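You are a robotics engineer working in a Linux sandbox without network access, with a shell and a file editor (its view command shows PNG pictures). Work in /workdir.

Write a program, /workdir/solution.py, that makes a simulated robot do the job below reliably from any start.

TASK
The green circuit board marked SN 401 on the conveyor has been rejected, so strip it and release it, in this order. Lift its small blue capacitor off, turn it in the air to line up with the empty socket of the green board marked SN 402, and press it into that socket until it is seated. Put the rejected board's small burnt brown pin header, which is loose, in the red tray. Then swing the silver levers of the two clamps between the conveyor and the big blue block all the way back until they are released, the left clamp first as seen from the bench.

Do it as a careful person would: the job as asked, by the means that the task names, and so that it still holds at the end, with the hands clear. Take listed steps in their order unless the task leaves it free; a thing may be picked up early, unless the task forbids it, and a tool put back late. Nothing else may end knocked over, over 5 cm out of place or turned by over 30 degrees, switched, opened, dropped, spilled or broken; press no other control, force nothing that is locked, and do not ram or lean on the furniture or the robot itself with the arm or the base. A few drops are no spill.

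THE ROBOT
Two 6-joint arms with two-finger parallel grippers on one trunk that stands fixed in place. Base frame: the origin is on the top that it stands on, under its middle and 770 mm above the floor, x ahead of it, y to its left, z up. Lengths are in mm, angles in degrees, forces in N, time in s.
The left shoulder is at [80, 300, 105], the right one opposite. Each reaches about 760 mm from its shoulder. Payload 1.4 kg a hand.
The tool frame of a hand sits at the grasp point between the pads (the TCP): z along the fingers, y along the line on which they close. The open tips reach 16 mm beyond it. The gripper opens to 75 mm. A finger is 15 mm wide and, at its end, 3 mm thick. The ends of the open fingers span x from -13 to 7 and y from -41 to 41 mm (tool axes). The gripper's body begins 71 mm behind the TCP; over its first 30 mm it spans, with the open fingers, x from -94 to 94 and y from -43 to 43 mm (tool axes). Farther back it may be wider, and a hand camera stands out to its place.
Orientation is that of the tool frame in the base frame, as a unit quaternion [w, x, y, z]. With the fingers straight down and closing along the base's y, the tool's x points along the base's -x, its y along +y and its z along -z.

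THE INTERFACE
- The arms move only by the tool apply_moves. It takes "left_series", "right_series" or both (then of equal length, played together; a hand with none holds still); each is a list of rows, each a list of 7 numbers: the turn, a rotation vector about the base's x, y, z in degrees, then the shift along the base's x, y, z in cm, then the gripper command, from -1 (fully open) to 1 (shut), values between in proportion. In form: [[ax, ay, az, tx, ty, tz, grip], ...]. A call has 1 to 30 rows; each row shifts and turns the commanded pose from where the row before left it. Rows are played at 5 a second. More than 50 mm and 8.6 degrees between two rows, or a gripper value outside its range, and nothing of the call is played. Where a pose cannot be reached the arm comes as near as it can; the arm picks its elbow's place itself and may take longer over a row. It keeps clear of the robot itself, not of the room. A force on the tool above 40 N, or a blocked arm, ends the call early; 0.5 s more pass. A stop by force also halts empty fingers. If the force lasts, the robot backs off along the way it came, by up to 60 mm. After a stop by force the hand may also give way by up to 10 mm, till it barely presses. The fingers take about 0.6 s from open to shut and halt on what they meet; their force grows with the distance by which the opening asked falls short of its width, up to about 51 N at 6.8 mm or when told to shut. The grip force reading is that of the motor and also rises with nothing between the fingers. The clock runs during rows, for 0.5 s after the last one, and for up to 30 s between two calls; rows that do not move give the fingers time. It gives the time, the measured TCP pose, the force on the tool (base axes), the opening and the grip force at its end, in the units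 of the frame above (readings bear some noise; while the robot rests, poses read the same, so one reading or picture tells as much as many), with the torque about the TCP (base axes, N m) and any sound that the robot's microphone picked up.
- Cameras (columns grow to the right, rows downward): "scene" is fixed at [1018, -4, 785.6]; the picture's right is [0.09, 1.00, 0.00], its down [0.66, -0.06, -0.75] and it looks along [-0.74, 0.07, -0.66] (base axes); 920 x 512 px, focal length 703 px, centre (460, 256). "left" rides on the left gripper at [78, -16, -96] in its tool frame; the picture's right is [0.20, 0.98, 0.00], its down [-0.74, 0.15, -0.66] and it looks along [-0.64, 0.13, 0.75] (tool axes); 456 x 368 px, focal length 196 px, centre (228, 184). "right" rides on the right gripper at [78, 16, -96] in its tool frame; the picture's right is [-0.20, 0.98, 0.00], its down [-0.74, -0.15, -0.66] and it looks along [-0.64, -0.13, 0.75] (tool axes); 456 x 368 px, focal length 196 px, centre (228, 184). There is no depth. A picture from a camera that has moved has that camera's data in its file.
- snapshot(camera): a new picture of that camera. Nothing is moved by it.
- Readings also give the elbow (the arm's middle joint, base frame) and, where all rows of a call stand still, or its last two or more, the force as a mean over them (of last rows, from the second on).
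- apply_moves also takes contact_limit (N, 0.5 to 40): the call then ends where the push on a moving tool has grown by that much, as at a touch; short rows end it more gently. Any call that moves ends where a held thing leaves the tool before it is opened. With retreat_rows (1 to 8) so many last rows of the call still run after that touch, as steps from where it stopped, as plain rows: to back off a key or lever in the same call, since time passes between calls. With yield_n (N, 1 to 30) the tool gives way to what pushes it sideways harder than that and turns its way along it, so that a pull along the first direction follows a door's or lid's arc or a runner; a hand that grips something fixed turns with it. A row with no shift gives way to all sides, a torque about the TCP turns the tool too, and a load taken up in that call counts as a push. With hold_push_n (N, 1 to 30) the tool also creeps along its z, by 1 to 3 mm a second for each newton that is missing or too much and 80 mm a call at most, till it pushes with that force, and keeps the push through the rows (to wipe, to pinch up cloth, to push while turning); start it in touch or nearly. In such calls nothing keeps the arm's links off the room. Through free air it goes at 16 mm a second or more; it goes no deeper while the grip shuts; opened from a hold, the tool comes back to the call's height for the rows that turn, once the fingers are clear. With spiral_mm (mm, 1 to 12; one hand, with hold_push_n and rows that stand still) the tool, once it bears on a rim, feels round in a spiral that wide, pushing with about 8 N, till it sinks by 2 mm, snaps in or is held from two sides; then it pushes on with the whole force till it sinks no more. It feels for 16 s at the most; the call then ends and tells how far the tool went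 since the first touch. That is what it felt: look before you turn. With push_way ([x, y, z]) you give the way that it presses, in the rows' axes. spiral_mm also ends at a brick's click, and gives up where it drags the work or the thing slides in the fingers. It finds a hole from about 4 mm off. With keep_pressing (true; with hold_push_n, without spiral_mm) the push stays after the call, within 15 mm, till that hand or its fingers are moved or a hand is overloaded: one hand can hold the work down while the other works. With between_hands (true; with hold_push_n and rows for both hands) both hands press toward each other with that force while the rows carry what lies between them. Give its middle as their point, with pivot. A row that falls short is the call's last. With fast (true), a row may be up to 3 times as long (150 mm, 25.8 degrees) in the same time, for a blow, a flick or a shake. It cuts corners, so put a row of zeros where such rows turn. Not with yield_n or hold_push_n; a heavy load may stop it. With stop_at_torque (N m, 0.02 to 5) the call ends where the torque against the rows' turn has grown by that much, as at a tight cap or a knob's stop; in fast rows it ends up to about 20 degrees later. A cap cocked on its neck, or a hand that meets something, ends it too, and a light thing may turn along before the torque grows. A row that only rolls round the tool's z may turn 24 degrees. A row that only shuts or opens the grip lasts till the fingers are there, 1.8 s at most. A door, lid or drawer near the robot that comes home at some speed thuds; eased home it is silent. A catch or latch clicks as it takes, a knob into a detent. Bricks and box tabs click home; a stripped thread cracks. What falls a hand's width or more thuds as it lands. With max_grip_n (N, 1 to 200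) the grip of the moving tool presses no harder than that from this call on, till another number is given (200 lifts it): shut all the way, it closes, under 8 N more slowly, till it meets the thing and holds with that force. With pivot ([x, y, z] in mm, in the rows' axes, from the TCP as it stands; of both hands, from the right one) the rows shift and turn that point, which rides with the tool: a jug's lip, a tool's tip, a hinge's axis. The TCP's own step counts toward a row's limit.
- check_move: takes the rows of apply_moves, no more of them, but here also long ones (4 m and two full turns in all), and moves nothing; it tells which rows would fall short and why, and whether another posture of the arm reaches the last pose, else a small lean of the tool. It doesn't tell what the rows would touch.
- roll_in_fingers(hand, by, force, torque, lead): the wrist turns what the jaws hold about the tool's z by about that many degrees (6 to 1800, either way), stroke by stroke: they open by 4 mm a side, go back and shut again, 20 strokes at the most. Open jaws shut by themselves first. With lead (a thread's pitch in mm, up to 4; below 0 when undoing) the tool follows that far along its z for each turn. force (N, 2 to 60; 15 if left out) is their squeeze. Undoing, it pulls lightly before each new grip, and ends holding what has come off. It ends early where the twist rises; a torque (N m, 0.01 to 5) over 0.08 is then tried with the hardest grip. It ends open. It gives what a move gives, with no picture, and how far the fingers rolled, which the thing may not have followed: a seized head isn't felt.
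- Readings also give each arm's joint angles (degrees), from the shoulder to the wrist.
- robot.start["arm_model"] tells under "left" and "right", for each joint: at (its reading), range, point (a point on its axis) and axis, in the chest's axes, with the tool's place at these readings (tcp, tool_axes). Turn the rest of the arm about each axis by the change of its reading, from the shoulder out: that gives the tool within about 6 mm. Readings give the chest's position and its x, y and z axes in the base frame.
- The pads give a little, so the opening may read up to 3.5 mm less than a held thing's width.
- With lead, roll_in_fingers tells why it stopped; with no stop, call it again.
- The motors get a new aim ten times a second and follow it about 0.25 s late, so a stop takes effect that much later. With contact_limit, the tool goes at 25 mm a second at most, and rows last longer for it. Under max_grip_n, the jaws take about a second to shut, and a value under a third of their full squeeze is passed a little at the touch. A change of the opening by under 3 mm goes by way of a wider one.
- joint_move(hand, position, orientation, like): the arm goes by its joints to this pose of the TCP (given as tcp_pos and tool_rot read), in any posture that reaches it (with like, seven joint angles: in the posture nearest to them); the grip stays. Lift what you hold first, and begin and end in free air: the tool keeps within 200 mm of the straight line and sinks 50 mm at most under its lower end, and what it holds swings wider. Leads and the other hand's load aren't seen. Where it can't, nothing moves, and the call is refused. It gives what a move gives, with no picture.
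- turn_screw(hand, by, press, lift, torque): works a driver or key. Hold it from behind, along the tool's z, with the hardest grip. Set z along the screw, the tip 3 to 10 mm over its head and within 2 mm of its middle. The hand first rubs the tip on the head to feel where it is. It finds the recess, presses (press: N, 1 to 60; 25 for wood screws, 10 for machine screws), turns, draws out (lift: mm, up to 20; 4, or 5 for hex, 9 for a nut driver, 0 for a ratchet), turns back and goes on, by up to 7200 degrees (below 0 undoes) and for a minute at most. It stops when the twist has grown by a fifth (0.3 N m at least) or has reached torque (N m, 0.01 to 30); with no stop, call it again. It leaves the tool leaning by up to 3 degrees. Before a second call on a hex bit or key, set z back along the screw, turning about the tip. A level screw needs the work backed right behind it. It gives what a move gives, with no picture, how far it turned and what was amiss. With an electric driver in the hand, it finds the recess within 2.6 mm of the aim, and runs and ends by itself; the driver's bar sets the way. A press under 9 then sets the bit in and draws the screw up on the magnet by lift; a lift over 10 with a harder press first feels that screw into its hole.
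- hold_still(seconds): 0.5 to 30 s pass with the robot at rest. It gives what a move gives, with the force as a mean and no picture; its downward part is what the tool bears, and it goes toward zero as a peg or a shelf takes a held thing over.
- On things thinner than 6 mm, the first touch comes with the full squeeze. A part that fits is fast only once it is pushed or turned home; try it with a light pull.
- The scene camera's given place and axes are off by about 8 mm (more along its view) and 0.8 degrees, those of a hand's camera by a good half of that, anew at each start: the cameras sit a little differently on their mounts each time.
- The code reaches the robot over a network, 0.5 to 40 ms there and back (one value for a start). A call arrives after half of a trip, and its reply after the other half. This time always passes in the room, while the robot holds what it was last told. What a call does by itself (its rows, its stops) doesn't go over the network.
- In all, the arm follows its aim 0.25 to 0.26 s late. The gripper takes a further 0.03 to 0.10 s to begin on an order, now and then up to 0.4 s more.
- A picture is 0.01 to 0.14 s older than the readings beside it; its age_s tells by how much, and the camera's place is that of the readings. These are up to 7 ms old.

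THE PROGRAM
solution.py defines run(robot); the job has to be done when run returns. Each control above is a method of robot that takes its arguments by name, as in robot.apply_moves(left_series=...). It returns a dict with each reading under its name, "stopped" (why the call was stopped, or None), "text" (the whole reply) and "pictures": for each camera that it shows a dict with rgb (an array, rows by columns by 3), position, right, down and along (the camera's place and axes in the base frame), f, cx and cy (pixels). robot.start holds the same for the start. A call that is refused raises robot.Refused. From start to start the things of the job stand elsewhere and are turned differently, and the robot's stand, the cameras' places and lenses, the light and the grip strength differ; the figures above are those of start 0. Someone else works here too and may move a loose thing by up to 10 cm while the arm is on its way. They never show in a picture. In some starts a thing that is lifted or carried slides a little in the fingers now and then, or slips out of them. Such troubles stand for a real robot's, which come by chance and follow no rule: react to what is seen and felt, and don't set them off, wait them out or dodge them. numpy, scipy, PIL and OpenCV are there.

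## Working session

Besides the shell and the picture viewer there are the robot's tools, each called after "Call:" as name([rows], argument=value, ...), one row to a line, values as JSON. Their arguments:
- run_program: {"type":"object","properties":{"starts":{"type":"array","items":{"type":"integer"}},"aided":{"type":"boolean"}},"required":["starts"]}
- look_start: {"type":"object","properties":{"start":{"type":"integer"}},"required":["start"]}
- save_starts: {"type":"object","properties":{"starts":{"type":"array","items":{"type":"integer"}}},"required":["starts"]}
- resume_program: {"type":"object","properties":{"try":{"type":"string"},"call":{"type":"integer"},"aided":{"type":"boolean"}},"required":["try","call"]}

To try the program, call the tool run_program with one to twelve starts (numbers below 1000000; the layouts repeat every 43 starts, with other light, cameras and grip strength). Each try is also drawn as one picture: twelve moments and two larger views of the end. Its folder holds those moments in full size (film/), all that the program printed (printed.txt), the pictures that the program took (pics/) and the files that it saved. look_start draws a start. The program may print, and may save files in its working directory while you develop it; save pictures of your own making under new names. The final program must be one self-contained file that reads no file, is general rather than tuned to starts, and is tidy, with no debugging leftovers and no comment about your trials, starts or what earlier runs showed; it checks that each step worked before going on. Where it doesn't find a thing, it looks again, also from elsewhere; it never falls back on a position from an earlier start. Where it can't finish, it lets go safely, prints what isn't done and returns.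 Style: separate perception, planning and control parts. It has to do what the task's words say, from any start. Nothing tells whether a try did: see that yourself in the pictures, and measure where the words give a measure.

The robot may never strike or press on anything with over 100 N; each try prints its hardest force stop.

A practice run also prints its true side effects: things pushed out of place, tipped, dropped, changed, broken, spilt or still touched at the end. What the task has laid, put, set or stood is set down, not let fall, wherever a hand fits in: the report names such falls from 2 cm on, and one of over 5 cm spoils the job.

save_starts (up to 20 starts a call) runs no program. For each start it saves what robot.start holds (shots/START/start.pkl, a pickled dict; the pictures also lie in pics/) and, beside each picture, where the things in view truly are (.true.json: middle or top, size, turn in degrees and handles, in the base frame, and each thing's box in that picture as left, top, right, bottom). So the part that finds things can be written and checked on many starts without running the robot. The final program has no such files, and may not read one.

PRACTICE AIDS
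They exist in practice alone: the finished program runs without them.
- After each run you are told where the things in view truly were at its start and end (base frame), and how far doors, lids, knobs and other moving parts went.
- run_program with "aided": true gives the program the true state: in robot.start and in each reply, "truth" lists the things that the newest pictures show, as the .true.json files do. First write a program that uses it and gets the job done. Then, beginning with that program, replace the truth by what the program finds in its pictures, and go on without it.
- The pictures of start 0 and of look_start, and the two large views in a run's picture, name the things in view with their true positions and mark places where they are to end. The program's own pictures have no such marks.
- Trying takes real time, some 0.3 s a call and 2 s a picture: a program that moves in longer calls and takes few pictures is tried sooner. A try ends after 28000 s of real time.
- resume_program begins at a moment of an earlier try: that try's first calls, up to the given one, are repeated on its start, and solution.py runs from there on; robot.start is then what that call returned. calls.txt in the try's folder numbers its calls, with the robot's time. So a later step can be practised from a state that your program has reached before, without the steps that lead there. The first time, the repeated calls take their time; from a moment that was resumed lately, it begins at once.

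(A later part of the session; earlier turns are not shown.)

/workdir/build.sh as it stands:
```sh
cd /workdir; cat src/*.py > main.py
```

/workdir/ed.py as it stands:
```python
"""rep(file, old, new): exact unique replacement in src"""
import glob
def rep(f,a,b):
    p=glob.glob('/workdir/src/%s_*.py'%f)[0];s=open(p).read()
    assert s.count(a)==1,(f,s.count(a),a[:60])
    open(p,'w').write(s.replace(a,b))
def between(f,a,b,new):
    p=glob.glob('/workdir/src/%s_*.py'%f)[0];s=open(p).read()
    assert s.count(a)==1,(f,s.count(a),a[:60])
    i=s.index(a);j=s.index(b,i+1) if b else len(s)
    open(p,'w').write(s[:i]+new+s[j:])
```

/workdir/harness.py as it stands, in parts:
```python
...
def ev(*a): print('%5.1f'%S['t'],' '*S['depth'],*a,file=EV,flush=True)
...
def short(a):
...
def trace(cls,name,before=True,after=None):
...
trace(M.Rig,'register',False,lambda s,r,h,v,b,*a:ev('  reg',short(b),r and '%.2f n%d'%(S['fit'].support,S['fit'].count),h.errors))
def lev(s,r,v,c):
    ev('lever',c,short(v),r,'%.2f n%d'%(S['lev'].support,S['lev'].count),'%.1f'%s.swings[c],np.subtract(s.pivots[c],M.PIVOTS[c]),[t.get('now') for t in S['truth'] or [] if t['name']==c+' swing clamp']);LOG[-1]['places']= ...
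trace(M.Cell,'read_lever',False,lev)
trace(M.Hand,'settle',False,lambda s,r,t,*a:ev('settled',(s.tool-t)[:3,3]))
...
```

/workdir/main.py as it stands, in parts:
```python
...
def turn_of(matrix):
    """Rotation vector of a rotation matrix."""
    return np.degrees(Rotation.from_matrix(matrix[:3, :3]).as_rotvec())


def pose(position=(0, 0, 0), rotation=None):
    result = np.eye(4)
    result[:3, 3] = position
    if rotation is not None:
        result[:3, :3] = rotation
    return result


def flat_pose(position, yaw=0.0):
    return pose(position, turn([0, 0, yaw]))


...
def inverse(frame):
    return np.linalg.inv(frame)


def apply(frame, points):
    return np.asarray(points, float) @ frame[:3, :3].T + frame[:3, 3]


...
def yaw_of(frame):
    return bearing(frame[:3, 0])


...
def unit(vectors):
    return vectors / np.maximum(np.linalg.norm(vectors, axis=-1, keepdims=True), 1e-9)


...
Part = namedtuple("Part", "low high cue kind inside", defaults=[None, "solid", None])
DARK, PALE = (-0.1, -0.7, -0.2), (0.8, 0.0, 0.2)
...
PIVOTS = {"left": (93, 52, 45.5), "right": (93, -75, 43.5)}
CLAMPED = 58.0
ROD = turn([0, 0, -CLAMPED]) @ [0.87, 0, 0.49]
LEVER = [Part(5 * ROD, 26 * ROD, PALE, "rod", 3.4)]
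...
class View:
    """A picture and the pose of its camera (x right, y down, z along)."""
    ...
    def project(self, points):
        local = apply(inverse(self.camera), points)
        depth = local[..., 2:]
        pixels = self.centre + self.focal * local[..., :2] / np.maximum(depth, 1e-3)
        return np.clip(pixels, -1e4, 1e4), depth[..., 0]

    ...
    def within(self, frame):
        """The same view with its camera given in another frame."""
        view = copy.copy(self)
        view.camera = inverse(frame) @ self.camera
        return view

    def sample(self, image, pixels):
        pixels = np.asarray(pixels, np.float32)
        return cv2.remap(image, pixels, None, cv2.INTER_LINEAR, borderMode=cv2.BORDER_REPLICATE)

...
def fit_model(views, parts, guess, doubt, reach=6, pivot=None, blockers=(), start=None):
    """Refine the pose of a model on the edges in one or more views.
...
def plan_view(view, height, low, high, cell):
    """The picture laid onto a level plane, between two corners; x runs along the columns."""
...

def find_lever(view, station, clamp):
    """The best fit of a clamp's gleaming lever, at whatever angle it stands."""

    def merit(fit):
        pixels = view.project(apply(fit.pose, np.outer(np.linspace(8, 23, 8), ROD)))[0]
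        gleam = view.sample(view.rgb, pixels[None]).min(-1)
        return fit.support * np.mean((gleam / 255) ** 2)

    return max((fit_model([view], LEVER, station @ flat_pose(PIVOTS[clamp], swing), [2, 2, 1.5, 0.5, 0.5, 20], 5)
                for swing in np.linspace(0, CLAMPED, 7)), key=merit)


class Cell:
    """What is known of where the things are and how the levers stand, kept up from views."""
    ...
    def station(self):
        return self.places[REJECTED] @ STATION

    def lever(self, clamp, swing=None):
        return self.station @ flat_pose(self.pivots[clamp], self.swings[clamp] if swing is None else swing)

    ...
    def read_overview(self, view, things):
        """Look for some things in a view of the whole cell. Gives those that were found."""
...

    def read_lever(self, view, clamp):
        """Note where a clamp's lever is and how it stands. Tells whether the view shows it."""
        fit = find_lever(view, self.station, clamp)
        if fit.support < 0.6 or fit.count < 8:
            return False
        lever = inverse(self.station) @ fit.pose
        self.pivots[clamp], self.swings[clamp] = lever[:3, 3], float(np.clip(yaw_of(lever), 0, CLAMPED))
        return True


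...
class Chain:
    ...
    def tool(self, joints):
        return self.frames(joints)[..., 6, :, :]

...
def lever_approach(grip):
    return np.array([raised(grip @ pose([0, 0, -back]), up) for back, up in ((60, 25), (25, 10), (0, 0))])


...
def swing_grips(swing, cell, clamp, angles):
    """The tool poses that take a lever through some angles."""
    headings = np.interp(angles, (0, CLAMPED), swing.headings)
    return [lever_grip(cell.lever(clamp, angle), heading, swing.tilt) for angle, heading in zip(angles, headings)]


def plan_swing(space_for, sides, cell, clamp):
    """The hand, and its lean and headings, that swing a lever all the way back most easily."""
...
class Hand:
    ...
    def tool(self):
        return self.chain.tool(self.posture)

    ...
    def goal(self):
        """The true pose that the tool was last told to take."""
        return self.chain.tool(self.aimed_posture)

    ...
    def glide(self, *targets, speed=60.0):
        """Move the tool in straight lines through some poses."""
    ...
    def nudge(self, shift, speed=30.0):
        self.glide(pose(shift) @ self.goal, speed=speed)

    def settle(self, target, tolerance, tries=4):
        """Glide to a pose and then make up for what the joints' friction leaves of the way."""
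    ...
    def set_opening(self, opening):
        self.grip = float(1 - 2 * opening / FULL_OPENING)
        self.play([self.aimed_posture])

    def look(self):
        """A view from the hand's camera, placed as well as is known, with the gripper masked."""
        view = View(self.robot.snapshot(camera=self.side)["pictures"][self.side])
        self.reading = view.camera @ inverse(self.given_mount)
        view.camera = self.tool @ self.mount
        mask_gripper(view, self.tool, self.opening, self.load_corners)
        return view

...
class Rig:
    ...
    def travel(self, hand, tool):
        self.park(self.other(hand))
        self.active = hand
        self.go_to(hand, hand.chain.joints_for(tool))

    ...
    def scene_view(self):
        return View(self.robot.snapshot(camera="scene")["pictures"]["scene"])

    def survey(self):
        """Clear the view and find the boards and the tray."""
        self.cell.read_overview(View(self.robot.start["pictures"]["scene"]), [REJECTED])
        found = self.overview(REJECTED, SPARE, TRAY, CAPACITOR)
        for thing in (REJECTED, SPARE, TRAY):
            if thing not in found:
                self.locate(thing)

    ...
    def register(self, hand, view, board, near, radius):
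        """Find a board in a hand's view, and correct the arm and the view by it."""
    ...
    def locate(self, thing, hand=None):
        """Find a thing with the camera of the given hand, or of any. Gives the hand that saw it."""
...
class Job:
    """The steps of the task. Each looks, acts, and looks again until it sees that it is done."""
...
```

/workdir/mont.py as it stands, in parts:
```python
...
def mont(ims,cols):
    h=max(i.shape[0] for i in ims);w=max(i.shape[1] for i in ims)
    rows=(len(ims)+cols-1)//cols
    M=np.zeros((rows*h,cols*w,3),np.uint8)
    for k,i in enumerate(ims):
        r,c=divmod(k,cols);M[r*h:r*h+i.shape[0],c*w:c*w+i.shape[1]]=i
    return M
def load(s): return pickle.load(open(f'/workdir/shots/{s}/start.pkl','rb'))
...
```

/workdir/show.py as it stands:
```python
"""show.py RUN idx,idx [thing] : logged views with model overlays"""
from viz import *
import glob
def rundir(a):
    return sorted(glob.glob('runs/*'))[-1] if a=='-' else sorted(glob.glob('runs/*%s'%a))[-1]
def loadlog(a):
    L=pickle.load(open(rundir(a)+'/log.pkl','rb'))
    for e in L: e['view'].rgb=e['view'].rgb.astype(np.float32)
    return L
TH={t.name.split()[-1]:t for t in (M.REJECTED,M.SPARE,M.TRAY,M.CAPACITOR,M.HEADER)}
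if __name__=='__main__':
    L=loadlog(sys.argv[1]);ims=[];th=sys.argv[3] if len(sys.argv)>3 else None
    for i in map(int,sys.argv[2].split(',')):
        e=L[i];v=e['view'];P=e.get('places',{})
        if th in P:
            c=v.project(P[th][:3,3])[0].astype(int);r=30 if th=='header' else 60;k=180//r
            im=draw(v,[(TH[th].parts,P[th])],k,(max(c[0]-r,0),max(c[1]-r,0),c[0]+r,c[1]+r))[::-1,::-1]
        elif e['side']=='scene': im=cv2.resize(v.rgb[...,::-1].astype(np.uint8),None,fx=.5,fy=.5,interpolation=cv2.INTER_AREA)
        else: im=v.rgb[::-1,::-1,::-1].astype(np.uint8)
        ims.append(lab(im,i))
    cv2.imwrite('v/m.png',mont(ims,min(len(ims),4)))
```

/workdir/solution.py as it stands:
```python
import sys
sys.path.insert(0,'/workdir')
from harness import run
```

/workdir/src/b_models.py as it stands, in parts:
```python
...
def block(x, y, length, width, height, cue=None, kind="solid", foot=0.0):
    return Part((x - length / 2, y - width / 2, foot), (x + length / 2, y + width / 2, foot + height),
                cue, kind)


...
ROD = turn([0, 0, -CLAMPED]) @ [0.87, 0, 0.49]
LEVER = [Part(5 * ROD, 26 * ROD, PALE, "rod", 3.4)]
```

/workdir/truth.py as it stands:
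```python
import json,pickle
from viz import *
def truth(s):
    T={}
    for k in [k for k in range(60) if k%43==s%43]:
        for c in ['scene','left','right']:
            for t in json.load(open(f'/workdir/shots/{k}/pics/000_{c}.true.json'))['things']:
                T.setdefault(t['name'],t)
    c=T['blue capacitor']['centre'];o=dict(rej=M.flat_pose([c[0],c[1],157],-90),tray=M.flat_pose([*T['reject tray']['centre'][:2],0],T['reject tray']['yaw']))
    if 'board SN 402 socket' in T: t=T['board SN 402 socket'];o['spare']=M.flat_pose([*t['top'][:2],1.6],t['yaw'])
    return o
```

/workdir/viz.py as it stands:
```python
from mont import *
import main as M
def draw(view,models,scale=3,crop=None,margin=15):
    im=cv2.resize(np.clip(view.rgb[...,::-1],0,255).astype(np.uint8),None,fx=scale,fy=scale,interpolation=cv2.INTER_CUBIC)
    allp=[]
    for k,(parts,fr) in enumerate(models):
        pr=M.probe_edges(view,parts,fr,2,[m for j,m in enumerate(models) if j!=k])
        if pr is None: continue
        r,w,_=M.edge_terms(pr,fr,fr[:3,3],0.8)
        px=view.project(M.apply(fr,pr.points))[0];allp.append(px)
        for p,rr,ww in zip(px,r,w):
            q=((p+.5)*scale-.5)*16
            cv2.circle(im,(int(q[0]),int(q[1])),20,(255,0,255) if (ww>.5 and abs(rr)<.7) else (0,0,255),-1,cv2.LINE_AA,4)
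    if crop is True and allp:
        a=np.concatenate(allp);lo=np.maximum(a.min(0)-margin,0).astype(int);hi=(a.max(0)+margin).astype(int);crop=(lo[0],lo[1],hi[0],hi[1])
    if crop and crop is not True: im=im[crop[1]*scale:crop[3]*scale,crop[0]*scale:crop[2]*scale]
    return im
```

View /workdir/v/m.png

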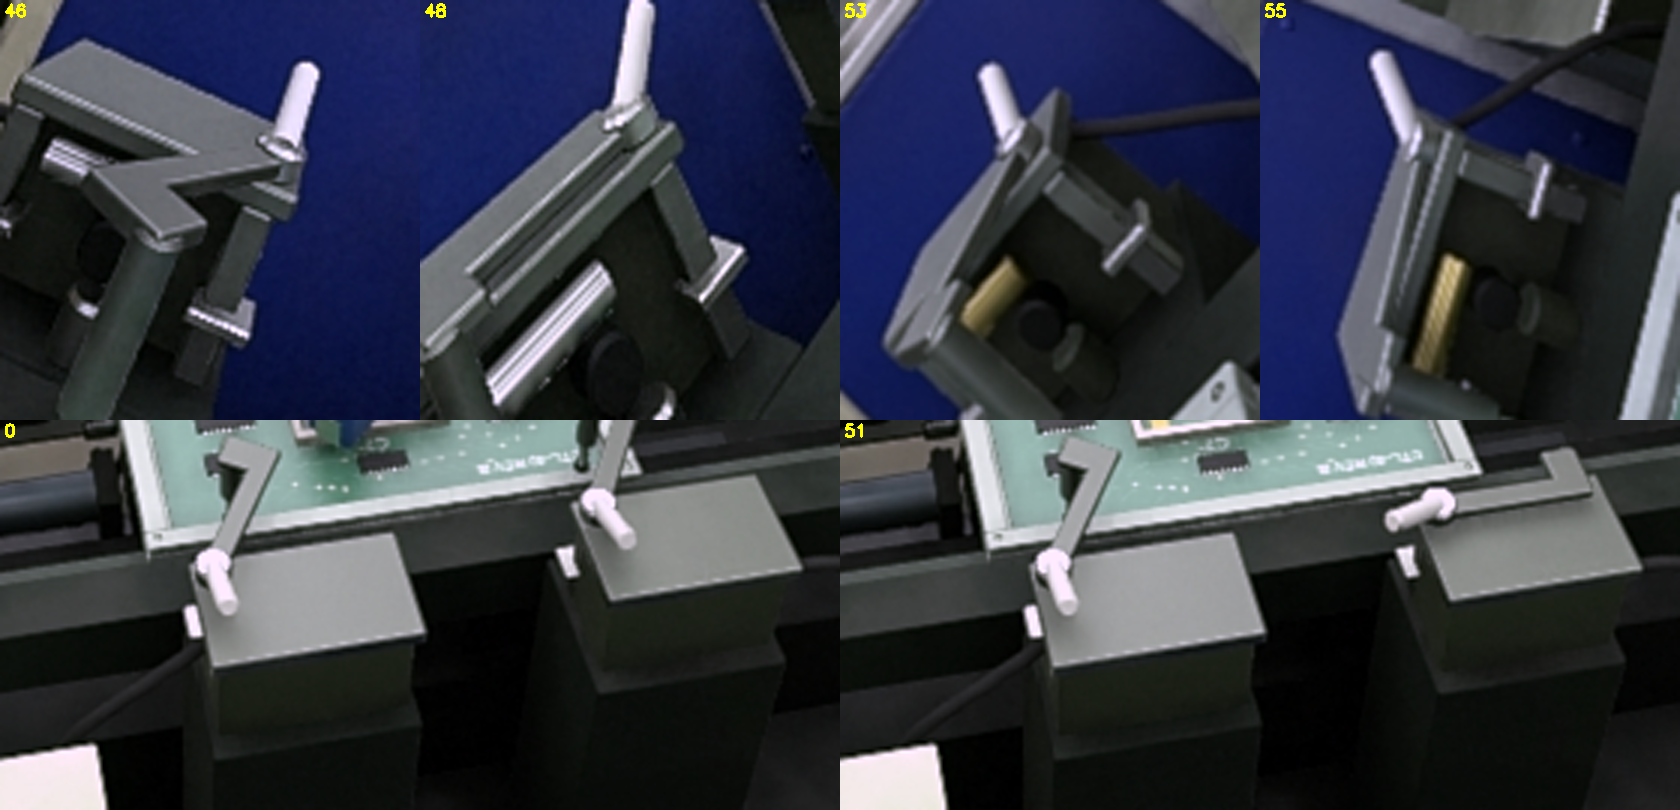

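```bash
cd /workdir; export OMP_NUM_THREADS=1; cat > t24.py <<'E'
from t16 import *
from show import loadlog
np.set_printoptions(precision=1)
R=[]
for s in range(60):
    v=M.View(load(s)['pictures']['scene']);c=M.Cell();c.read_overview(v,[M.REJECTED]);row=[s]
    for cl in M.PIVOTS:
        f=M.find_lever(v,c.station,cl);l=M.inverse(c.station)@f.pose
        row+=[f.support,f.count,M.yaw_of(l),*(l[:3,3]-M.PIVOTS[cl]),v.project(M.apply(f.pose,26*M.ROD))[0][1]]
    R.append(row)
R=np.array(R)
for f in (np.min,np.median,np.max,np.std): print(f(R,0)[1:])
print(R[(R[:,1]<.7)|(R[:,8]<.7)|(abs(R[:,3]-58)>5)|(abs(R[:,10]-58)>5)])
v=loadlog('022_start15')[51]['view'];c=M.Cell();c.read_overview(v,[M.REJECTED])
for cl in M.PIVOTS: f=M.find_lever(v,c.station,cl);print(f.support,f.count,M.yaw_of(M.inverse(c.station)@f.pose))
E
python t24.py
cat > t25.py <<'E'
from show import *
np.set_printoptions(precision=1,suppress=True)
T=M.flat_pose([0,0,17],42);ims=[]
for run in sys.argv[1:]:
    L=loadlog(run);vs=[];out=[]
    for i,e in enumerate(L):
        P=e.get('places',{})
        if e['side']=='scene' or 'capacitor' not in P or P['capacitor'][2,3]<150 or e['view'].camera[2,3]<170 or e['view'].camera[0,3]<370: continue
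        v=e['view'];tool=v.camera@M.inverse(e['mount'])
        b=M.fit_model([v],M.BOARD,P['401'],[4,4,3,1.5,1.5,1.5],6,tool[:3,3],[(M.CAPACITOR.parts,P['capacitor'])])
        v=v.within(b.pose);vs.append(v)
        for views,d in (([v],[2.5,2.5,.6,.7,.7,6]),([v],[2.5,2.5,.1,.1,.1,6]),([v],[3,3,3,.1,3,.1])):
            f=M.fit_model(views,M.CAPACITOR.parts,T,d,4,blockers=[(M.BOARD,np.eye(4))]);out.append('%s%.1f'%((M.inverse(T)@f.pose)[:3,3],M.yaw_of(f.pose)-42))
        out.append('\n')
    f=M.fit_model(vs,M.CAPACITOR.parts,T,[2.5,2.5,.3,.3,.3,6],4,blockers=[(M.BOARD,np.eye(4))])
    print('',*out,'   all',(M.inverse(T)@f.pose)[:3,3],round(M.yaw_of(f.pose)-42,1))
    c=v.project(T[:3,3])[0].astype(int);r=38
    ims.append(draw(v,[(M.CAPACITOR.parts,T)],6,(c[0]-r,c[1]-r,c[0]+r,c[1]+r))[::-1,::-1])
cv2.imwrite('v/m.png',mont(ims,4))
E
python t25.py 019_start0 022_start1 022_start15 022_start23
```

```text
[  0.2   2.   -7.2  -2.4  -2.1  -0.5  66.7   0.2   2.   47.5  -2.8  -1.8  -0.4 127.4]
[  0.7   7.   55.8  -0.1   0.3   0.2 414.6   0.7   6.   56.8  -0.1   0.2   0.1 412. ]
[  1.   12.   62.9   0.4   1.7   1.2 467.7   1.   12.   95.2   0.4   2.6   1.6 459.9]
[ 0.3  3.  11.4  0.5  0.9  0.3 70.2  0.3  2.8  5.7  0.5  1.   0.4 64.6]
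[[  3.    0.4   5.   53.5  -0.3  -1.    0.2 425.7   0.2   3.   57.8   0.2   0.2  -0.2 339.8]
 [  5.    0.2   2.   47.3  -0.2   0.6   0.3 344.8   0.2   2.   58.7  -0.5   0.9   0.5 397.2]
 [  7.    0.6   7.   55.8  -0.2   0.7   0.2 279.9   0.4   5.   55.1  -0.2   0.9   0.2 365.7]
 [  8.    0.3   2.   53.4   0.3  -0.8  -0.3 420.    0.8   5.   57.3  -0.1   1.1   0.1 438.4]
 [  9.    0.5   5.   54.6   0.3  -0.4  -0.3 351.8   0.7   7.   54.1   0.2  -0.6  -0.3 422.3]
 [ 11.    0.7   8.   57.3  -0.   -0.3  -0.  443.6   0.6   7.   52.3  -0.6  -1.2   0.4 365.8]
 [ 12.    0.4   6.   54.8  -0.5  -1.7   0.4 448.2   0.5   6.   59.8  -0.2  -0.8   0.2 362. ]
 [ 13.    0.5   5.   55.1   0.1   0.2  -0.1 414.7   0.4   4.   55.8   0.1  -0.4  -0.1 459.9]
 [ 14.    0.3   4.   58.5  -0.5   0.9   0.5 303.9   0.3   4.   57.9  -0.6   1.5   0.6 372.9]
 [ 19.    0.8   8.   58.   -0.3   0.6   0.3 355.3   0.7   7.   52.6   0.4  -0.9  -0.4 422. ]
 [ 20.    1.    6.   52.8  -0.1   0.5   0.1 416.2   1.    6.   56.9  -0.1   1.1   0.1 445.2]
 [ 22.    0.5   4.   52.8  -0.3   0.5   0.4 379.9   0.7   4.   47.5  -0.2   0.8   0.3 427.2]
 [ 24.    0.2   2.   50.8  -0.1   0.6   0.2 399.5   0.2   2.   60.8  -0.9   1.6   0.8 439.8]
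 [ 25.    0.4   5.   55.9  -0.2   0.6   0.2 334.5   0.5   6.   56.6   0.1   0.1  -0.1 418.3]
 [ 28.    0.6   8.   58.3  -1.1  -2.1   1.1 422.3   0.8  10.   57.7  -1.   -1.5   1.  348.1]
 [ 30.    0.3   4.   56.6   0.2   0.3  -0.2 417.    0.3   4.   53.6  -0.5  -1.2   0.4 325. ]
 [ 32.    0.7   8.   62.9   0.4   1.4  -0.5 411.8   0.5   6.   55.1  -0.4  -0.9   0.4 334.7]
 [ 33.    0.8   8.   55.8  -0.5   1.4   0.6 304.9   0.5   5.   54.5  -0.4   1.5   0.4 366.9]
 [ 34.    0.8   3.   -7.2  -2.4  -0.4   0.6 382.7   0.2   2.   58.6  -0.4   1.2   0.4 442.8]
 [ 35.    0.5   7.   56.4  -0.3   0.6   0.3 323.8   0.2   3.   47.6  -0.1   0.6   0.2 394.6]
 [ 36.    0.6   9.   55.7  -0.4  -2.    0.3 449.2   0.5   6.   56.8  -0.2  -0.8   0.2 359.3]
 [ 37.    0.8   5.   52.2  -0.1   0.3   0.1 406.    1.    6.   55.1   0.1  -0.7  -0.1 424.9]
 [ 38.    1.   12.   54.2  -0.3   0.8   0.3 332.    0.5   6.   56.8  -0.2   0.9   0.3 412. ]
 [ 39.    0.3   3.   56.   -1.1   1.6   1.2 368.4   0.3   3.   59.1  -1.5   2.5   1.4 424. ]
 [ 40.    0.2   3.   56.3  -0.1  -0.7   0.1 432.6   0.2   3.   57.3  -0.3  -1.3   0.3 333.5]
 [ 42.    0.4   6.   55.8  -0.   -0.4   0.  428.3   0.5   6.   59.2  -0.3  -1.    0.3 333. ]
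 [ 44.    0.3   4.   51.   -0.4  -1.1   0.3 439.2   0.3   4.   58.5   0.2   0.3  -0.2 370.6]
 [ 45.    0.6   9.   58.1  -0.   -0.5   0.  421.7   0.5   6.   54.5  -0.3  -0.8   0.2 328.1]
 [ 47.    1.   10.   52.   -0.4  -2.    0.2 467.7   1.   10.   62.1   0.2   1.3  -0.2 431.4]
 [ 50.    0.3   3.   57.6  -0.3   0.4   0.3 399.5   0.3   5.   95.2  -2.8   0.9   1.6 443.8]
 [ 51.    0.9   7.   60.9  -0.1   0.6   0.1 416.6   0.6   5.   49.6  -0.2  -0.7   0.1 409.6]
 [ 52.    0.3   3.   45.4  -0.6   1.2   0.8 349.4   0.4   5.   60.5  -1.7   2.6   1.5 416.2]
 [ 53.    0.6   7.   60.1  -0.6   1.3   0.6 315.9   0.4   5.   54.5  -0.1   0.7   0.2 398.3]
 [ 55.    0.5   6.   57.2  -0.6  -2.    0.6 435.8   0.8  10.   60.1  -0.5  -1.5   0.6 354.8]
 [ 56.    0.5   4.   46.   -0.4   0.8   0.5 375.4   0.6   6.   57.5  -0.3   0.6   0.3 431.4]
 [ 57.    0.6   7.   57.1   0.   -0.3  -0.  448.6   0.4   5.   56.3   0.   -0.2  -0.  361.8]
 [ 58.    0.7   4.   54.7  -0.2   0.7   0.3 414.5   0.8   5.   58.1  -0.4   1.5   0.4 444.5]
 [ 59.    0.5   2.   -3.8  -1.8  -0.1   0.6 366.2   0.3   3.   55.1  -0.4   1.2   0.4 424.7]]
1.0 8 3.000954454203462
1.0 6 57.58153177322261
 [ 0.1 -0.2 -0. ]0.0 [ 0.  -0.2 -0. ]0.0 [ 0.2 -0.2 -0.1]-0.0 
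 [ 0.3 -0.1 -0.2]-0.1 [-0.  -0.2 -0. ]-0.0 [ 0.6 -0.  -0.4]-0.0 
    all [ 0.1 -0.2 -0.1] -0.0
 [0.2 0.  0. ]-0.4 [0.2 0.  0. ]-0.3 [-0.1 -0.1  0.1]-0.0 
 [ 0.4 -0.3 -0. ]-0.0 [ 0.2 -0.3 -0. ]-0.0 [ 0.3 -0.3 -0.1]0.0 
 [ 1.3 -0.1 -0.2]-0.6 [ 0.7 -0.2 -0. ]-0.5 [ 0.8 -0.1 -0.1]-0.0 
    all [ 0.  -0.2  0.1] -0.2
 [-0.4 -0.   0. ]-0.2 [-0.4 -0.   0. ]-0.1 [-0.6 -0.1  0.1]-0.0 
 [ 0.2 -0.2  0. ]-0.0 [ 0.2 -0.2  0. ]-0.0 [ 0.2 -0.2  0. ]-0.0 
 [ 0.8 -0.2 -0.2]-0.6 [ 0.4 -0.2 -0. ]-0.6 [ 0.1 -0.1 -0.1]-0.0 
    all [-0.2 -0.2  0.1] -0.3
 [-0.  -0.2  0.1]0.1 [ 0.1 -0.1  0. ]0.1 [ 0.  -0.2  0.1]0.0 
 [-0.  -0.2  0. ]0.0 [ 0.  -0.2  0. ]0.0 [-0.2 -0.2  0.1]0.0 
    all [ 0.  -0.2  0. ] 0.1
```

View /workdir/v/m.png

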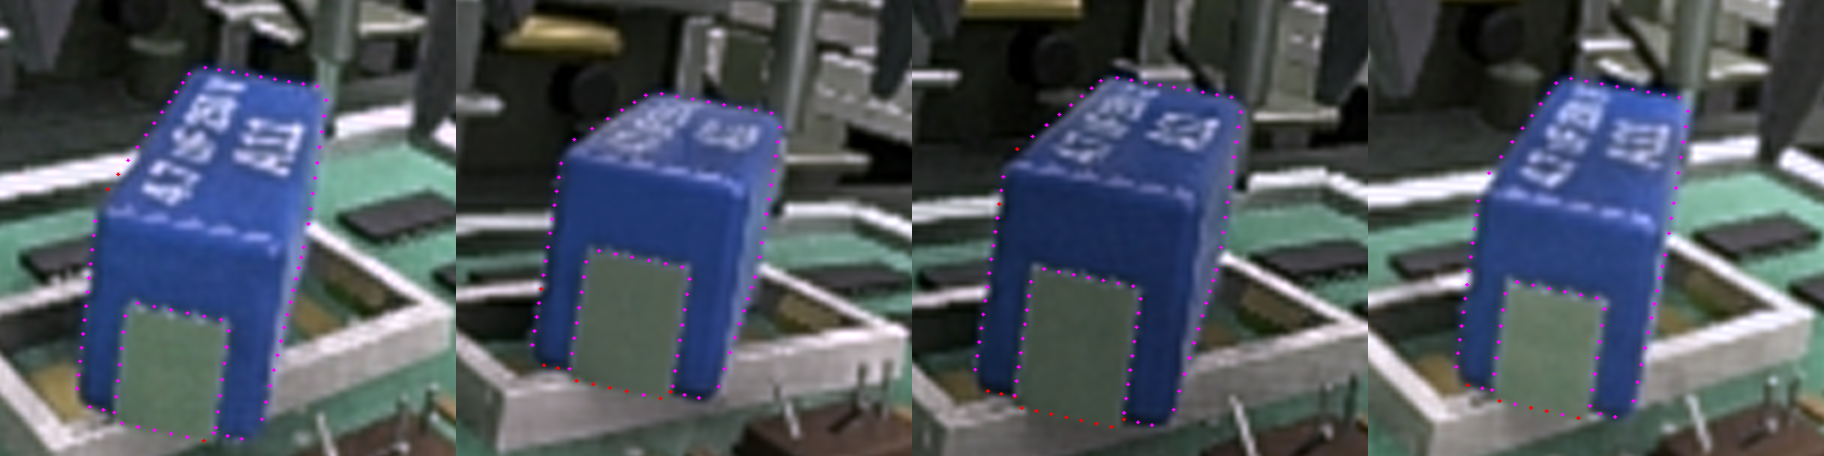

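```bash
cd /workdir; export OMP_NUM_THREADS=1; cat > t26.py <<'E'
from t16 import *
from show import loadlog
def rect(v,fr,z):
    p=M.plan_view(v.within(fr),z,(-35,-30),(35,70),.25);im=p.rgb[...,::-1].clip(0,255).astype(np.uint8).copy()
    return im
def marks(im):
    for x in range(-30,31,10):
        for y in range(-20,70,10): cv2.circle(im,((x+35)*4,(y+30)*4),1,(0,0,255) if x and y else (0,255,255),-1)
    return im
acc={c:[] for c in M.PIVOTS}
for s in range(60):
    v=M.View(load(s)['pictures']['scene']);c=M.Cell();c.read_overview(v,[M.REJECTED])
    for cl in M.PIVOTS: acc[cl].append(rect(v,c.lever(cl),-2))
ims=[marks(np.mean(a,0).astype(np.uint8)) for a in acc.values()]+[marks(acc['left'][k]) for k in (5,34)]
v=loadlog('022_start15')[51]['view'];c=M.Cell();c.read_overview(v,[M.REJECTED]);ims+=[marks(rect(v,c.lever('left',0),-2)),marks(rect(v,c.lever('right'),-2))]
cv2.imwrite('v/m.png',mont(ims,6))
E
python t26.py
```

```text
(no output)
```

View /workdir/v/m.png

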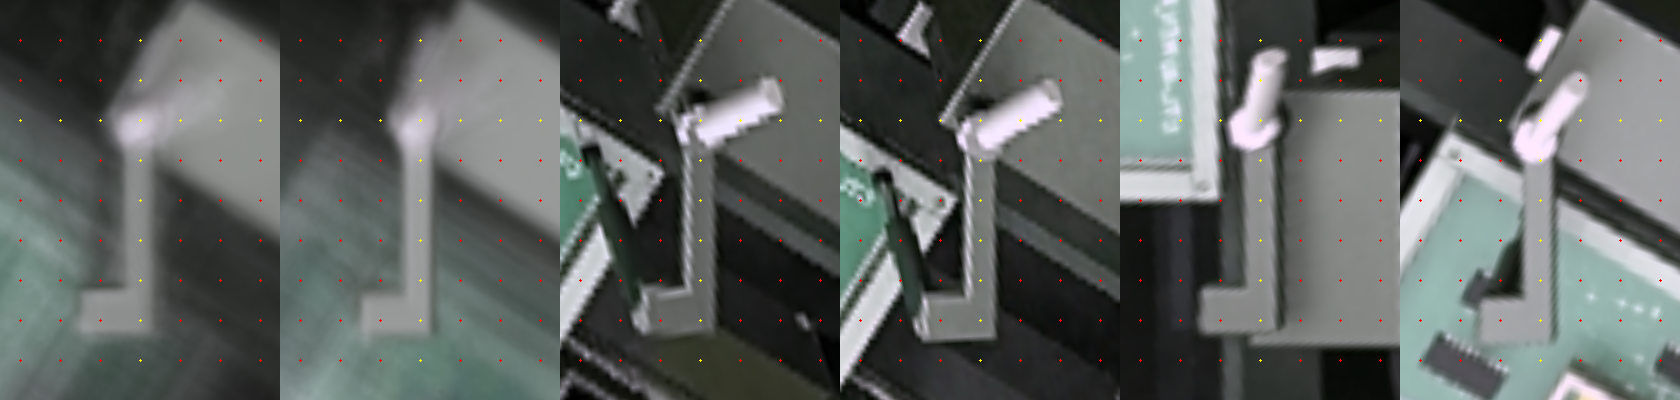

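```bash
cd /workdir; export OMP_NUM_THREADS=1; cat > t27.py <<'E'
from t16 import *
from show import loadlog
import glob
np.set_printoptions(precision=1)
ARM=[M.block(x,y,l,w,0,cue,'print',-2) for x,y,l,w in ((0,29,7,44),(-5.5,48,18,11)) for cue in (M.PALE,M.DARK)]
def find(view,station,clamp,parts):
    def merit(fit):
        pixels = view.project(M.apply(fit.pose, np.outer(np.linspace(8, 23, 8), M.ROD)))[0]
        gleam = view.sample(view.rgb, pixels[None]).min(-1)
        return fit.support * np.mean((gleam / 255) ** 2)
    fs=[M.fit_model([view],parts,station@M.flat_pose(M.PIVOTS[clamp],s),[2,2,1.5,.5,.5,20],5) for s in np.linspace(0,58,7)]
    return max(fs,key=merit),max(map(merit,fs))
R=[]
for s in range(60):
    v=M.View(load(s)['pictures']['scene']);c=M.Cell();c.read_overview(v,[M.REJECTED]);row=[s]
    for cl in M.PIVOTS:
        f,m=find(v,c.station,cl,M.LEVER+ARM);l=M.inverse(c.station)@f.pose
        row+=[10*f.support,10*m,M.yaw_of(l),*(l[:3,3]-M.PIVOTS[cl])]
    R.append(row)
R=np.array(R)
for f in (np.min,np.median,np.max,np.std): print(f(R,0)[1:])
print(R[(abs(R[:,3]-58)>3)|(abs(R[:,9]-58)>3)])
v=loadlog('022_start15')[51]['view'];c=M.Cell();c.read_overview(v,[M.REJECTED])
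for cl in M.PIVOTS: f,m=find(v,c.station,cl,M.LEVER+ARM);print(f.support,f.count,M.yaw_of(M.inverse(c.station)@f.pose))
E
python t27.py; ls runs/022_start15/film runs/022_start15/pics | head -30 | tr '\n' ' '
```

```text
[ 2.6  2.  54.6 -3.2 -3.6 -0.8  3.   1.3 55.7 -2.7 -2.6 -0.3]
[ 4.   3.3 57.9 -0.1 -0.5  0.2  4.   3.3 58.2 -0.5 -0.2  0.3]
[ 4.8  4.  59.3  2.9  2.7  1.3  4.7  4.2 59.5  2.8  2.7  2.2]
[0.5 0.5 0.8 1.1 1.3 0.4 0.4 0.5 0.6 1.2 1.2 0.5]
[[35.   2.7  2.  54.6  0.7  1.4  1.   3.1  2.2 55.7  0.2 -0.2  0. ]]
0.41935483870967744 52 0.4572857553553092
0.3888888888888889 42 58.42813693947531
runs/022_start15/film: 00_0s.png 01_19s.png 02_44s.png 03_70s.png 04_94s.png 05_119s.png 06_141s.png 07_175s.png 08_208s.png 09_248s.png 10_317s.png 11_358s.png  runs/022_start15/pics: 000_left.json 000_left.png 000_right.json 000_right.png 000_scene.json 000_scene.png 004_scene.json 004_scene.png 008_left.json 008_left.png 011_left.json 011_left.png 013_left.json 013_left.png 016_left.json 
```

```bash
cd /workdir; export OMP_NUM_THREADS=1; cat > e2.py <<'E'
from ed import *
rep('b','''LEVER = [Part(5 * ROD, 26 * ROD, PALE, "rod", 3.4)]
''','''LEVER = [Part(5 * ROD, 26 * ROD, PALE, "rod", 3.4)]
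# Seen from above, the clamp's L-shaped arm is paler than the rail and darker than the board.
LEVER_AND_ARM = LEVER + [block(x, y, length, width, 0, cue, "print", -2)
                         for x, y, length, width in ((0, 29, 7, 44), (-5.5, 48, 18, 11)) for cue in (PALE, DARK)]
''')
between('f','def find_lever',None,'''def find_lever(view, parts, guesses, doubt):
    """The best fit of a clamp's gleaming lever from some guesses, each off by `doubt` degrees at most."""

    def merit(fit):
        pixels = view.project(apply(fit.pose, np.outer(np.linspace(8, 23, 8), ROD)))[0]
        gleam = view.sample(view.rgb, pixels[None]).min(-1)
        return fit.support * np.mean((gleam / 255) ** 2)

    return max((fit_model([view], parts, guess, [2, 2, 1.5, 0.5, 0.5, doubt], 5) for guess in guesses), key=merit)
''')
between('g','    def read_lever',None,'''    def read_swing(self, view, clamp):
        """Note how a lever stands in a view from above. Tells whether the view shows it."""
        guesses = [self.station @ flat_pose(PIVOTS[clamp], swing) for swing in np.linspace(0, CLAMPED, 7)]
        fit = find_lever(view, LEVER_AND_ARM, guesses, 20)
        if fit.support < 0.22 or fit.count < 15:
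            return False
        self.swings[clamp] = float(np.clip(yaw_of(inverse(self.station) @ fit.pose), 0, CLAMPED))
        return True

    def read_lever(self, view, clamp, swing_known):
        """Note where a lever is in a hand's view, and how it stands. Tells whether the view shows it."""
        if swing_known:
            guesses = [pose([0, y, z]) @ self.lever(clamp) for y, z in itertools.product((0, -6, 6), repeat=2)]
        else:
            guesses = [self.lever(clamp, swing) for swing in np.linspace(0, CLAMPED, 7)]
        fit = find_lever(view, LEVER, guesses, 1 if swing_known else 20)
        if fit.support < 0.6 or fit.count < 8:
            return False
        lever = inverse(self.station) @ fit.pose
        self.pivots[clamp], self.swings[clamp] = lever[:3, 3], float(np.clip(yaw_of(lever), 0, CLAMPED))
        return True
''')
E
python e2.py; sh build.sh; cat > exp.py <<'E'
import harness as H,main as M,numpy as np,pickle
from harness import ev,S,short
def job(robot):
    j=M.Job(robot);rig=j.rig;cell=j.cell;rig.survey();clamp='right'
    cell.read_swing(rig.scene_view(),clamp)
    swing=M.plan_swing(rig.space_for,['right'],cell,clamp);ev(short(swing))
    hand=rig.locate(M.REJECTED,rig.hands['right']);hand.set_opening(20)
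    grips=lambda:M.swing_grips(swing,cell,clamp,np.linspace(cell.swings[clamp],0,13))
    def rd():
        v=hand.look();rig.register(hand,v,M.REJECTED,None,0);cell.read_lever(v,clamp,True)
    def tell(w):
        hand.look();a=[t.get('now') for t in S['truth'] if t['name']==clamp+' swing clamp']
        ev(w,a,'lag',(hand.goal-hand.tool)[:3,3],M.turn_of(hand.goal@M.inverse(hand.tool)),'F',hand.force,hand.opening)
    rig.travel(hand,M.lever_approach(grips()[0])[0]);rd()
    hand.glide(M.lever_approach(grips()[0])[1]);rd()
    hand.settle(grips()[0],2,2);tell('open');hand.set_opening(0);tell('shut')
    G=grips()
    for k in range(1,13,3): hand.glide(*G[k:k+3],speed=50);tell('swing')
    tangent=M.unit(np.cross(cell.lever(clamp,0)[:3,:3]@M.ROD,[0,0,1]));ev(tangent)
    for k in range(7): hand.nudge(2*tangent);tell('pull')
    hand.set_opening(20);tell('opened');hand.glide(*M.lever_approach(hand.goal)[1::-1]);tell('out')
def run(robot):
    M.run=job;H.run(robot)
E
printf 'import sys\nsys.path.insert(0,"/workdir")\nfrom exp import run\n' > exp_solution.py; cp exp_solution.py solution.py
python - <<'E'
s=open('/workdir/harness.py').read()
s=s.replace("def lev(s,r,v,c):","def lev(s,r,v,c,*a):").replace("trace(M.Cell,'read_lever',False,lev)","trace(M.Cell,'read_lever',False,lev);trace(M.Cell,'read_swing',False,lev)")
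open('/workdir/harness.py','w').write(s)
E
```

```text
(no output)
```

Call:
run_program(starts=[1,15], aided=true)

```text
start 1: the program ran to its end; ended at 60 s after 48 calls; force stops 0; side effects: none; picture: runs/023_start1/film.png
truly, at the start (base frame, mm): blue capacitor middle [574.0, 24.0, 174.0], turned -48.0 degrees; board SN 402 socket top [282.0, 171.0, 2.0], turned -5.0 degrees; burnt pin header middle [545.0, 24.0, 162.0], turned -90.0 degrees; reject tray middle [248.0, -269.0, 16.0], turned -136.0 degrees; left swing clamp middle [644.0, 87.0, 199.0], turned to 58.0 degrees (shut 0.0, open 58.0); right swing clamp middle [644.0, -41.0, 198.0], turned to 58.0 degrees (shut 0.0, open 58.0); circuit board middle [282.0, 171.0, 4.0], turned -5.0 degrees; board carrier middle [574.0, -476.0, 156.0], turned -90.0 degrees; small pin header middle [675.0, -408.0, 165.0], turned -115.0 degrees; left clamp piston middle [618.0, 92.0, 169.0], slid to 1.6 (shut 0.0, open 4.0); small pin header middle [678.0, -432.0, 165.0], turned -68.0 degrees; board carrier middle [574.0, 559.0, 156.0], turned -90.0 degrees; circuit board middle [574.0, 24.0, 159.0], turned -90.0 degrees; board carrier middle [574.0, 24.0, 156.0], turned -90.0 degrees; small pin header middle [681.0, -456.0, 165.0], turned -71.0 degrees; small pin header middle [704.0, -412.0, 165.0], turned -77.0 degrees
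truly, at the end (base frame, mm): blue capacitor middle [574.0, 24.0, 174.0], turned -48.0 degrees; board SN 402 socket top [282.0, 171.0, 2.0], turned -5.0 degrees; burnt pin header middle [545.0, 24.0, 162.0], turned -90.0 degrees; reject tray middle [234.0, -336.0, 16.0], turned -136.0 degrees; left swing clamp middle [644.0, 87.0, 199.0], turned to 58.0 degrees (shut 0.0, open 58.0); right swing clamp middle [664.0, -27.0, 198.0], turned to 0.0 degrees (shut 0.0, open 58.0); right clamp piston middle [654.0, -1.0, 170.0], slid to -0.0 (shut 0.0, open 4.0); circuit board middle [574.0, 24.0, 159.0], turned -90.0 degrees; board carrier middle [574.0, 24.0, 156.0], turned -90.0 degrees; tester lid middle [200.0, 660.0, 94.0], turned to -0.0 degrees (shut 0.0, open 100.0); left clamp piston middle [618.0, 92.0, 169.0], slid to 1.6 (shut 0.0, open 4.0); small pin header middle [675.0, -408.0, 165.0], turned -115.0 degrees; small pin header middle [704.0, -412.0, 165.0], turned -77.0 degrees; small pin header middle [678.0, -432.0, 165.0], turned -68.0 degrees; small pin header middle [733.0, -416.0, 165.0], turned -89.0 degrees; small pin header middle [707.0, -436.0, 165.0], turned -80.0 degrees
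truly, parts that move: left swing clamp turns from 0 (shut) to 58 (open) degrees: 58 at the start, 57.9 to 58 on the way, 58 at the end; right swing clamp turns from 0 (shut) to 58 (open) degrees: 58 at the start, 0 to 58 on the way, 0 at the end; left clamp piston slides from 0 (shut) to 4 (open) mm: 1.6 at the start, 1.6 to 1.6 on the way, 1.6 at the end; tester lid turns from 0 (shut) to 100 (open) degrees: -0 at the start, -0 to -0 on the way, -0 at the end; lamp switch turns from 0 (shut) to 90 (open) degrees: 0 at the start, 0 to 0 on the way, 0 at the end; right socket contact slides from 0 (shut) to 2 (open) mm: -0 at the start, -0 to -0 on the way, -0 at the end; tester power switch turns from 0 (shut) to 90 (open) degrees: 0 at the start, 0 to 0 on the way, 0 at the end; test button slides from 0 (shut) to 3 (open) mm: -0 at the start, -0 to -0 on the way, -0 at the end
sim 60s cpu 13s views 23

start 15: the program ran to its end; ended at 61 s after 50 calls; force stops 0; side effects: none; picture: runs/023_start15/film.png
truly, at the start (base frame, mm): blue capacitor middle [574.0, 74.0, 174.0], turned -48.0 degrees; board SN 402 socket top [99.0, 130.0, 2.0], turned -90.0 degrees; burnt pin header middle [545.0, 74.0, 162.0], turned -90.0 degrees; reject tray middle [247.0, -74.0, 16.0], turned 27.0 degrees; left swing clamp middle [644.0, 137.0, 199.0], turned to 58.0 degrees (shut 0.0, open 58.0); right swing clamp middle [644.0, 9.0, 198.0], turned to 58.0 degrees (shut 0.0, open 58.0); board carrier middle [574.0, -426.0, 156.0], turned -90.0 degrees; lamp switch middle [330.0, -495.0, 65.0], turned to 0.0 degrees (shut 0.0, open 90.0); main switch middle [255.0, -495.0, 65.0], turned to 90.0 degrees (shut 0.0, open 90.0); left clamp piston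 middle [618.0, 142.0, 169.0], slid to 1.6 (shut 0.0, open 4.0); board carrier middle [574.0, 74.0, 156.0], turned -90.0 degrees; circuit board middle [574.0, 74.0, 159.0], turned -90.0 degrees; board carrier middle [574.0, 609.0, 156.0], turned -90.0 degrees; circuit board middle [99.0, 130.0, 4.0], turned -90.0 degrees
truly, at the end (base frame, mm): blue capacitor middle [574.0, 74.0, 174.0], turned -48.0 degrees; board SN 402 socket top [99.0, 130.0, 2.0], turned -90.0 degrees; burnt pin header middle [545.0, 74.0, 162.0], turned -90.0 degrees; reject tray middle [247.0, -74.0, 16.0], turned 27.0 degrees; left swing clamp middle [644.0, 137.0, 199.0], turned to 57.9 degrees (shut 0.0, open 58.0); right swing clamp middle [664.0, 23.0, 198.0], turned to 0.0 degrees (shut 0.0, open 58.0); right clamp piston middle [654.0, 49.0, 170.0], slid to -0.0 (shut 0.0, open 4.0); circuit board middle [574.0, 74.0, 159.0], turned -90.0 degrees; board carrier middle [574.0, 74.0, 156.0], turned -90.0 degrees; left clamp piston middle [618.0, 142.0, 169.0], slid to 1.6 (shut 0.0, open 4.0); tester lid middle [200.0, 710.0, 94.0], turned to -0.0 degrees (shut 0.0, open 100.0); test button middle [48.0, 615.0, 65.0], slid to -0.0 (shut 0.0, open 3.0); tester power switch middle [45.0, 800.0, 70.0], turned to 0.0 degrees (shut 0.0, open 90.0); small pin header middle [675.0, -358.0, 165.0], turned -115.0 degrees; small pin header middle [704.0, -362.0, 165.0], turned -77.0 degrees; small pin header middle [678.0, -382.0, 165.0], turned -68.0 degrees
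truly, parts that move: left swing clamp turns from 0 (shut) to 58 (open) degrees: 58 at the start, 57.9 to 58 on the way, 57.9 at the end; right swing clamp turns from 0 (shut) to 58 (open) degrees: 58 at the start, -0 to 58 on the way, 0 at the end; lamp switch turns from 0 (shut) to 90 (open) degrees: 0 at the start, 0 to 0 on the way, 0 at the end; main switch turns from 0 (shut) to 90 (open) degrees: 90 at the start, 90 to 90 on the way, 90 at the end; left clamp piston slides from 0 (shut) to 4 (open) mm: 1.6 at the start, 1.6 to 1.6 on the way, 1.6 at the end; tester lid turns from 0 (shut) to 100 (open) degrees: -0 at the start, -0 to -0 on the way, -0 at the end; test button slides from 0 (shut) to 3 (open) mm: -0 at the start, -0 to -0 on the way, -0 at the end; tester power switch turns from 0 (shut) to 90 (open) degrees: 0 at the start, 0 to 0 on the way, 0 at the end
sim 61s cpu 11s views 24
```

```bash
cd /workdir; for r in $(ls -d runs/* | tail -2); do grep -v "prepare\|observe 402\|reg 402\|overview" $r/events.txt | cut -c1-140; done
```

```text
  8.5  lever right v1 True 0.44 n48 58.0 [0. 0. 0.] [58.0]
  8.5  right t68 [21.7 21.7]
  8.5  locate 401 r
 22.7    mount fit 0.96 n81 [-4.1 -2.1  4.9]/0.1
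 32.1     reg 401 0.65 n207 [ 0.  -0.  -0.1 -2.5  0.2 -0.2 -0.4]
 32.1   observe 401 v5 [587.8  22.2 156.5]/-89.2
 35.5    reg 401 False [ 0.  -0.  -0.1 -2.5  0.2 -0.2 -0.4]
 35.5  lever right v6 True 1.00 n12 57.8 [ 0.2 -2.2 -0.2] [58.0]
 37.9    reg 401 False [ 0.  -0.  -0.1 -2.5  0.2 -0.2 -0.4]
 37.9  lever right v7 True 1.00 n10 58.0 [-0.2 -2.   0.1] [58.0]
 40.3  settled [ 0.1 -0.6  2.2]
 40.3  open [58.0] lag [ 0.2  0.7 -1.8] [0.2 0.2 0. ] F [-4.9 -2.5 -1.3] 20.1
 41.3  shut 5.6
 41.3  shut [58.0] lag [ 0.2 -0.1 -0.8] [-0.7 -0.3  0.4] F [-8.2 -2.1 -0.6] 5.6
 44.1  swing [51.6] lag [ 0.1 -1.7 -0.8] [ 1.6  1.2 -1.8] F [ 0.  -0.7  1. ] 5.9
 46.5  swing [38.8] lag [-0.  -1.2 -0.6] [ 2.   1.4 -1.2] F [3.  1.6 1.5] 5.9
 48.7  swing [28.5] lag [-0.8 -1.3 -1.4] [ 2.3  2.  -1.3] F [7.2 3.9 1.2] 5.9
 50.7  swing [18.0] lag [-1.7 -1.5 -1. ] [ 2.3  2.3 -1.1] F [6.9 3.2 0.9] 5.9
 50.7  [-0.8 -0.5  0. ]
 51.5  pull [16.7] lag [-3.1 -2.1 -1.5] [ 1.9  2.4 -1. ] F [ 8.5  5.5 -0.1] 5.9
 52.4  pull [15.0] lag [-3.9 -2.9 -1.5] [ 1.4  2.5 -0.6] F [10.8  6.  -0.7] 5.9
 53.2  pull [12.8] lag [-5.1 -3.1 -1.9] [ 0.7  2.4 -0.3] F [14.2  7.   0.9] 5.9
 54.0  pull [10.2] lag [-5.9 -3.5 -2.3] [0.  2.5 0.2] F [15.8  8.2  0.4] 5.9
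 54.8  pull [7.1] lag [-6.4 -3.7 -2.4] [-0.7  2.3  0.7] F [19.   9.6 -0.9] 5.9
 55.6  pull [4.1] lag [-7.1 -3.8 -2.8] [-1.4  2.1  1.1] F [20.1 10.6 -0.4] 5.9
 56.4  pull [1.9] lag [-8.  -4.3 -2.8] [-1.8  2.1  1.3] F [19.5 11.8 -0.4] 5.9
 57.5  opened [0.0] lag [-0.1  1.1  1.2] [-0.4  0.   0.5] F [-5.6 -1.2 -3.1] 19.8
 60.1  out [0.0] lag [-1.2 -0.6 -0.4] [-0.2  0.2  0.5] F [4.2 1.2 0.6] 19.8
  7.8  lever right v1 True 0.37 n40 58.0 [0. 0. 0.] [58.0]
  7.8  right t70 [26.3 26.3]
  7.8  locate 401 r
 20.6    mount fit 0.82 n66 [-8.5 -3.2 10.6]/-0.1
 30.2    observe tray v5 [244.4 -80.5   0. ]/27.0
 33.1     reg 401 0.66 n223 [ 0.  -0.2  0.7  0.6  1.3 -0.2 -0.5]
 33.1   observe 401 v6 [576.4  67.2 156.3]/-91.9
 36.7    reg 401 False [ 0.  -0.2  0.7  0.6  1.3 -0.2 -0.5]
 36.7  lever right v7 True 1.00 n12 58.0 [-0.7  4.3  0.7] [58.0]
 38.9    reg 401 False [ 0.  -0.2  0.7  0.6  1.3 -0.2 -0.5]
 38.9  lever right v8 True 1.00 n10 58.0 [-1.2  8.5  1.1] [58.0]
 41.8  settled [-0.1  0.1  2.8]
 41.8  open [58.0] lag [ 0.5 -0.3 -2.9] [ 0.1  0.5 -0.3] F [-6.4 -3.1 -2.4] 19.6
 42.8  shut 5.9
 42.8  shut [58.0] lag [ 0.5 -0.4 -0.7] [-1.  -0.4  0.5] F [4.3 1.9 2.1] 5.9
 45.4  swing [56.3] lag [-1.6 -0.5 -1.6] [ 2.5  2.5 -1.7] F [12.6  4.9  2.5] 5.9
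 47.6  swing [40.6] lag [-2.6 -0.  -1.4] [ 1.3  1.9 -0.6] F [7.5 4.  1.7] 5.9
 49.6  swing [30.5] lag [-4.  -0.3 -1.9] [ 1.7  2.2 -0.5] F [1.5 2.1 0.2] 5.9
 51.4  swing [19.0] lag [-4.9  0.3 -2.2] [1.4 2.3 0.1] F [10.   5.   0.8] 5.9
 51.4  [-0.9 -0.5  0. ]
 52.2  pull [15.7] lag [-5.7  0.4 -3.3] [0.4 2.3 0.6] F [16.4  7.5 -0.1] 5.9
 53.1  pull [13.6] lag [-6.7  0.  -3. ] [0.1 2.2 0.9] F [15.3  6.8 -0.4] 5.9
 53.9  pull [12.0] lag [-8.  -0.3 -3.1] [-0.3  2.2  1.2] F [15.6  9.5 -0.1] 5.9
 54.8  pull [8.0] lag [-8.4  0.1 -3.5] [-1.1  2.1  1.7] F [16.5  8.7  0.1] 5.9
 55.6  pull [4.6] lag [-8.7 -0.4 -4.4] [-1.7  1.7  2.1] F [21.7 11.4 -0.3] 5.9
 56.4  pull [1.1] lag [-9.6 -0.6 -3.4] [-2.4  1.4  2.5] F [ 9.7  7.5 -1.5] 5.9
 57.3  pull [-0.0] lag [-10.6  -1.2  -4.6] [-2.7  1.6  2.6] F [24.4 13.2 -0.6] 5.9
 58.7  NOTE right hand out of reach, approached as far as the arm can row 1 (row 1: the arm can't take that pose from this posture; short by
 58.7  opened [0.0] lag [-11.3  -1.7  -2.4] [-2.7  1.5  2.8] F [4.1 1.5 0. ] 20.0
 61.3  out [0.0] lag [-1.  -0.  -0.6] [-2.9  2.   2.9] F [4.5 1.9 1.1] 20.0
```

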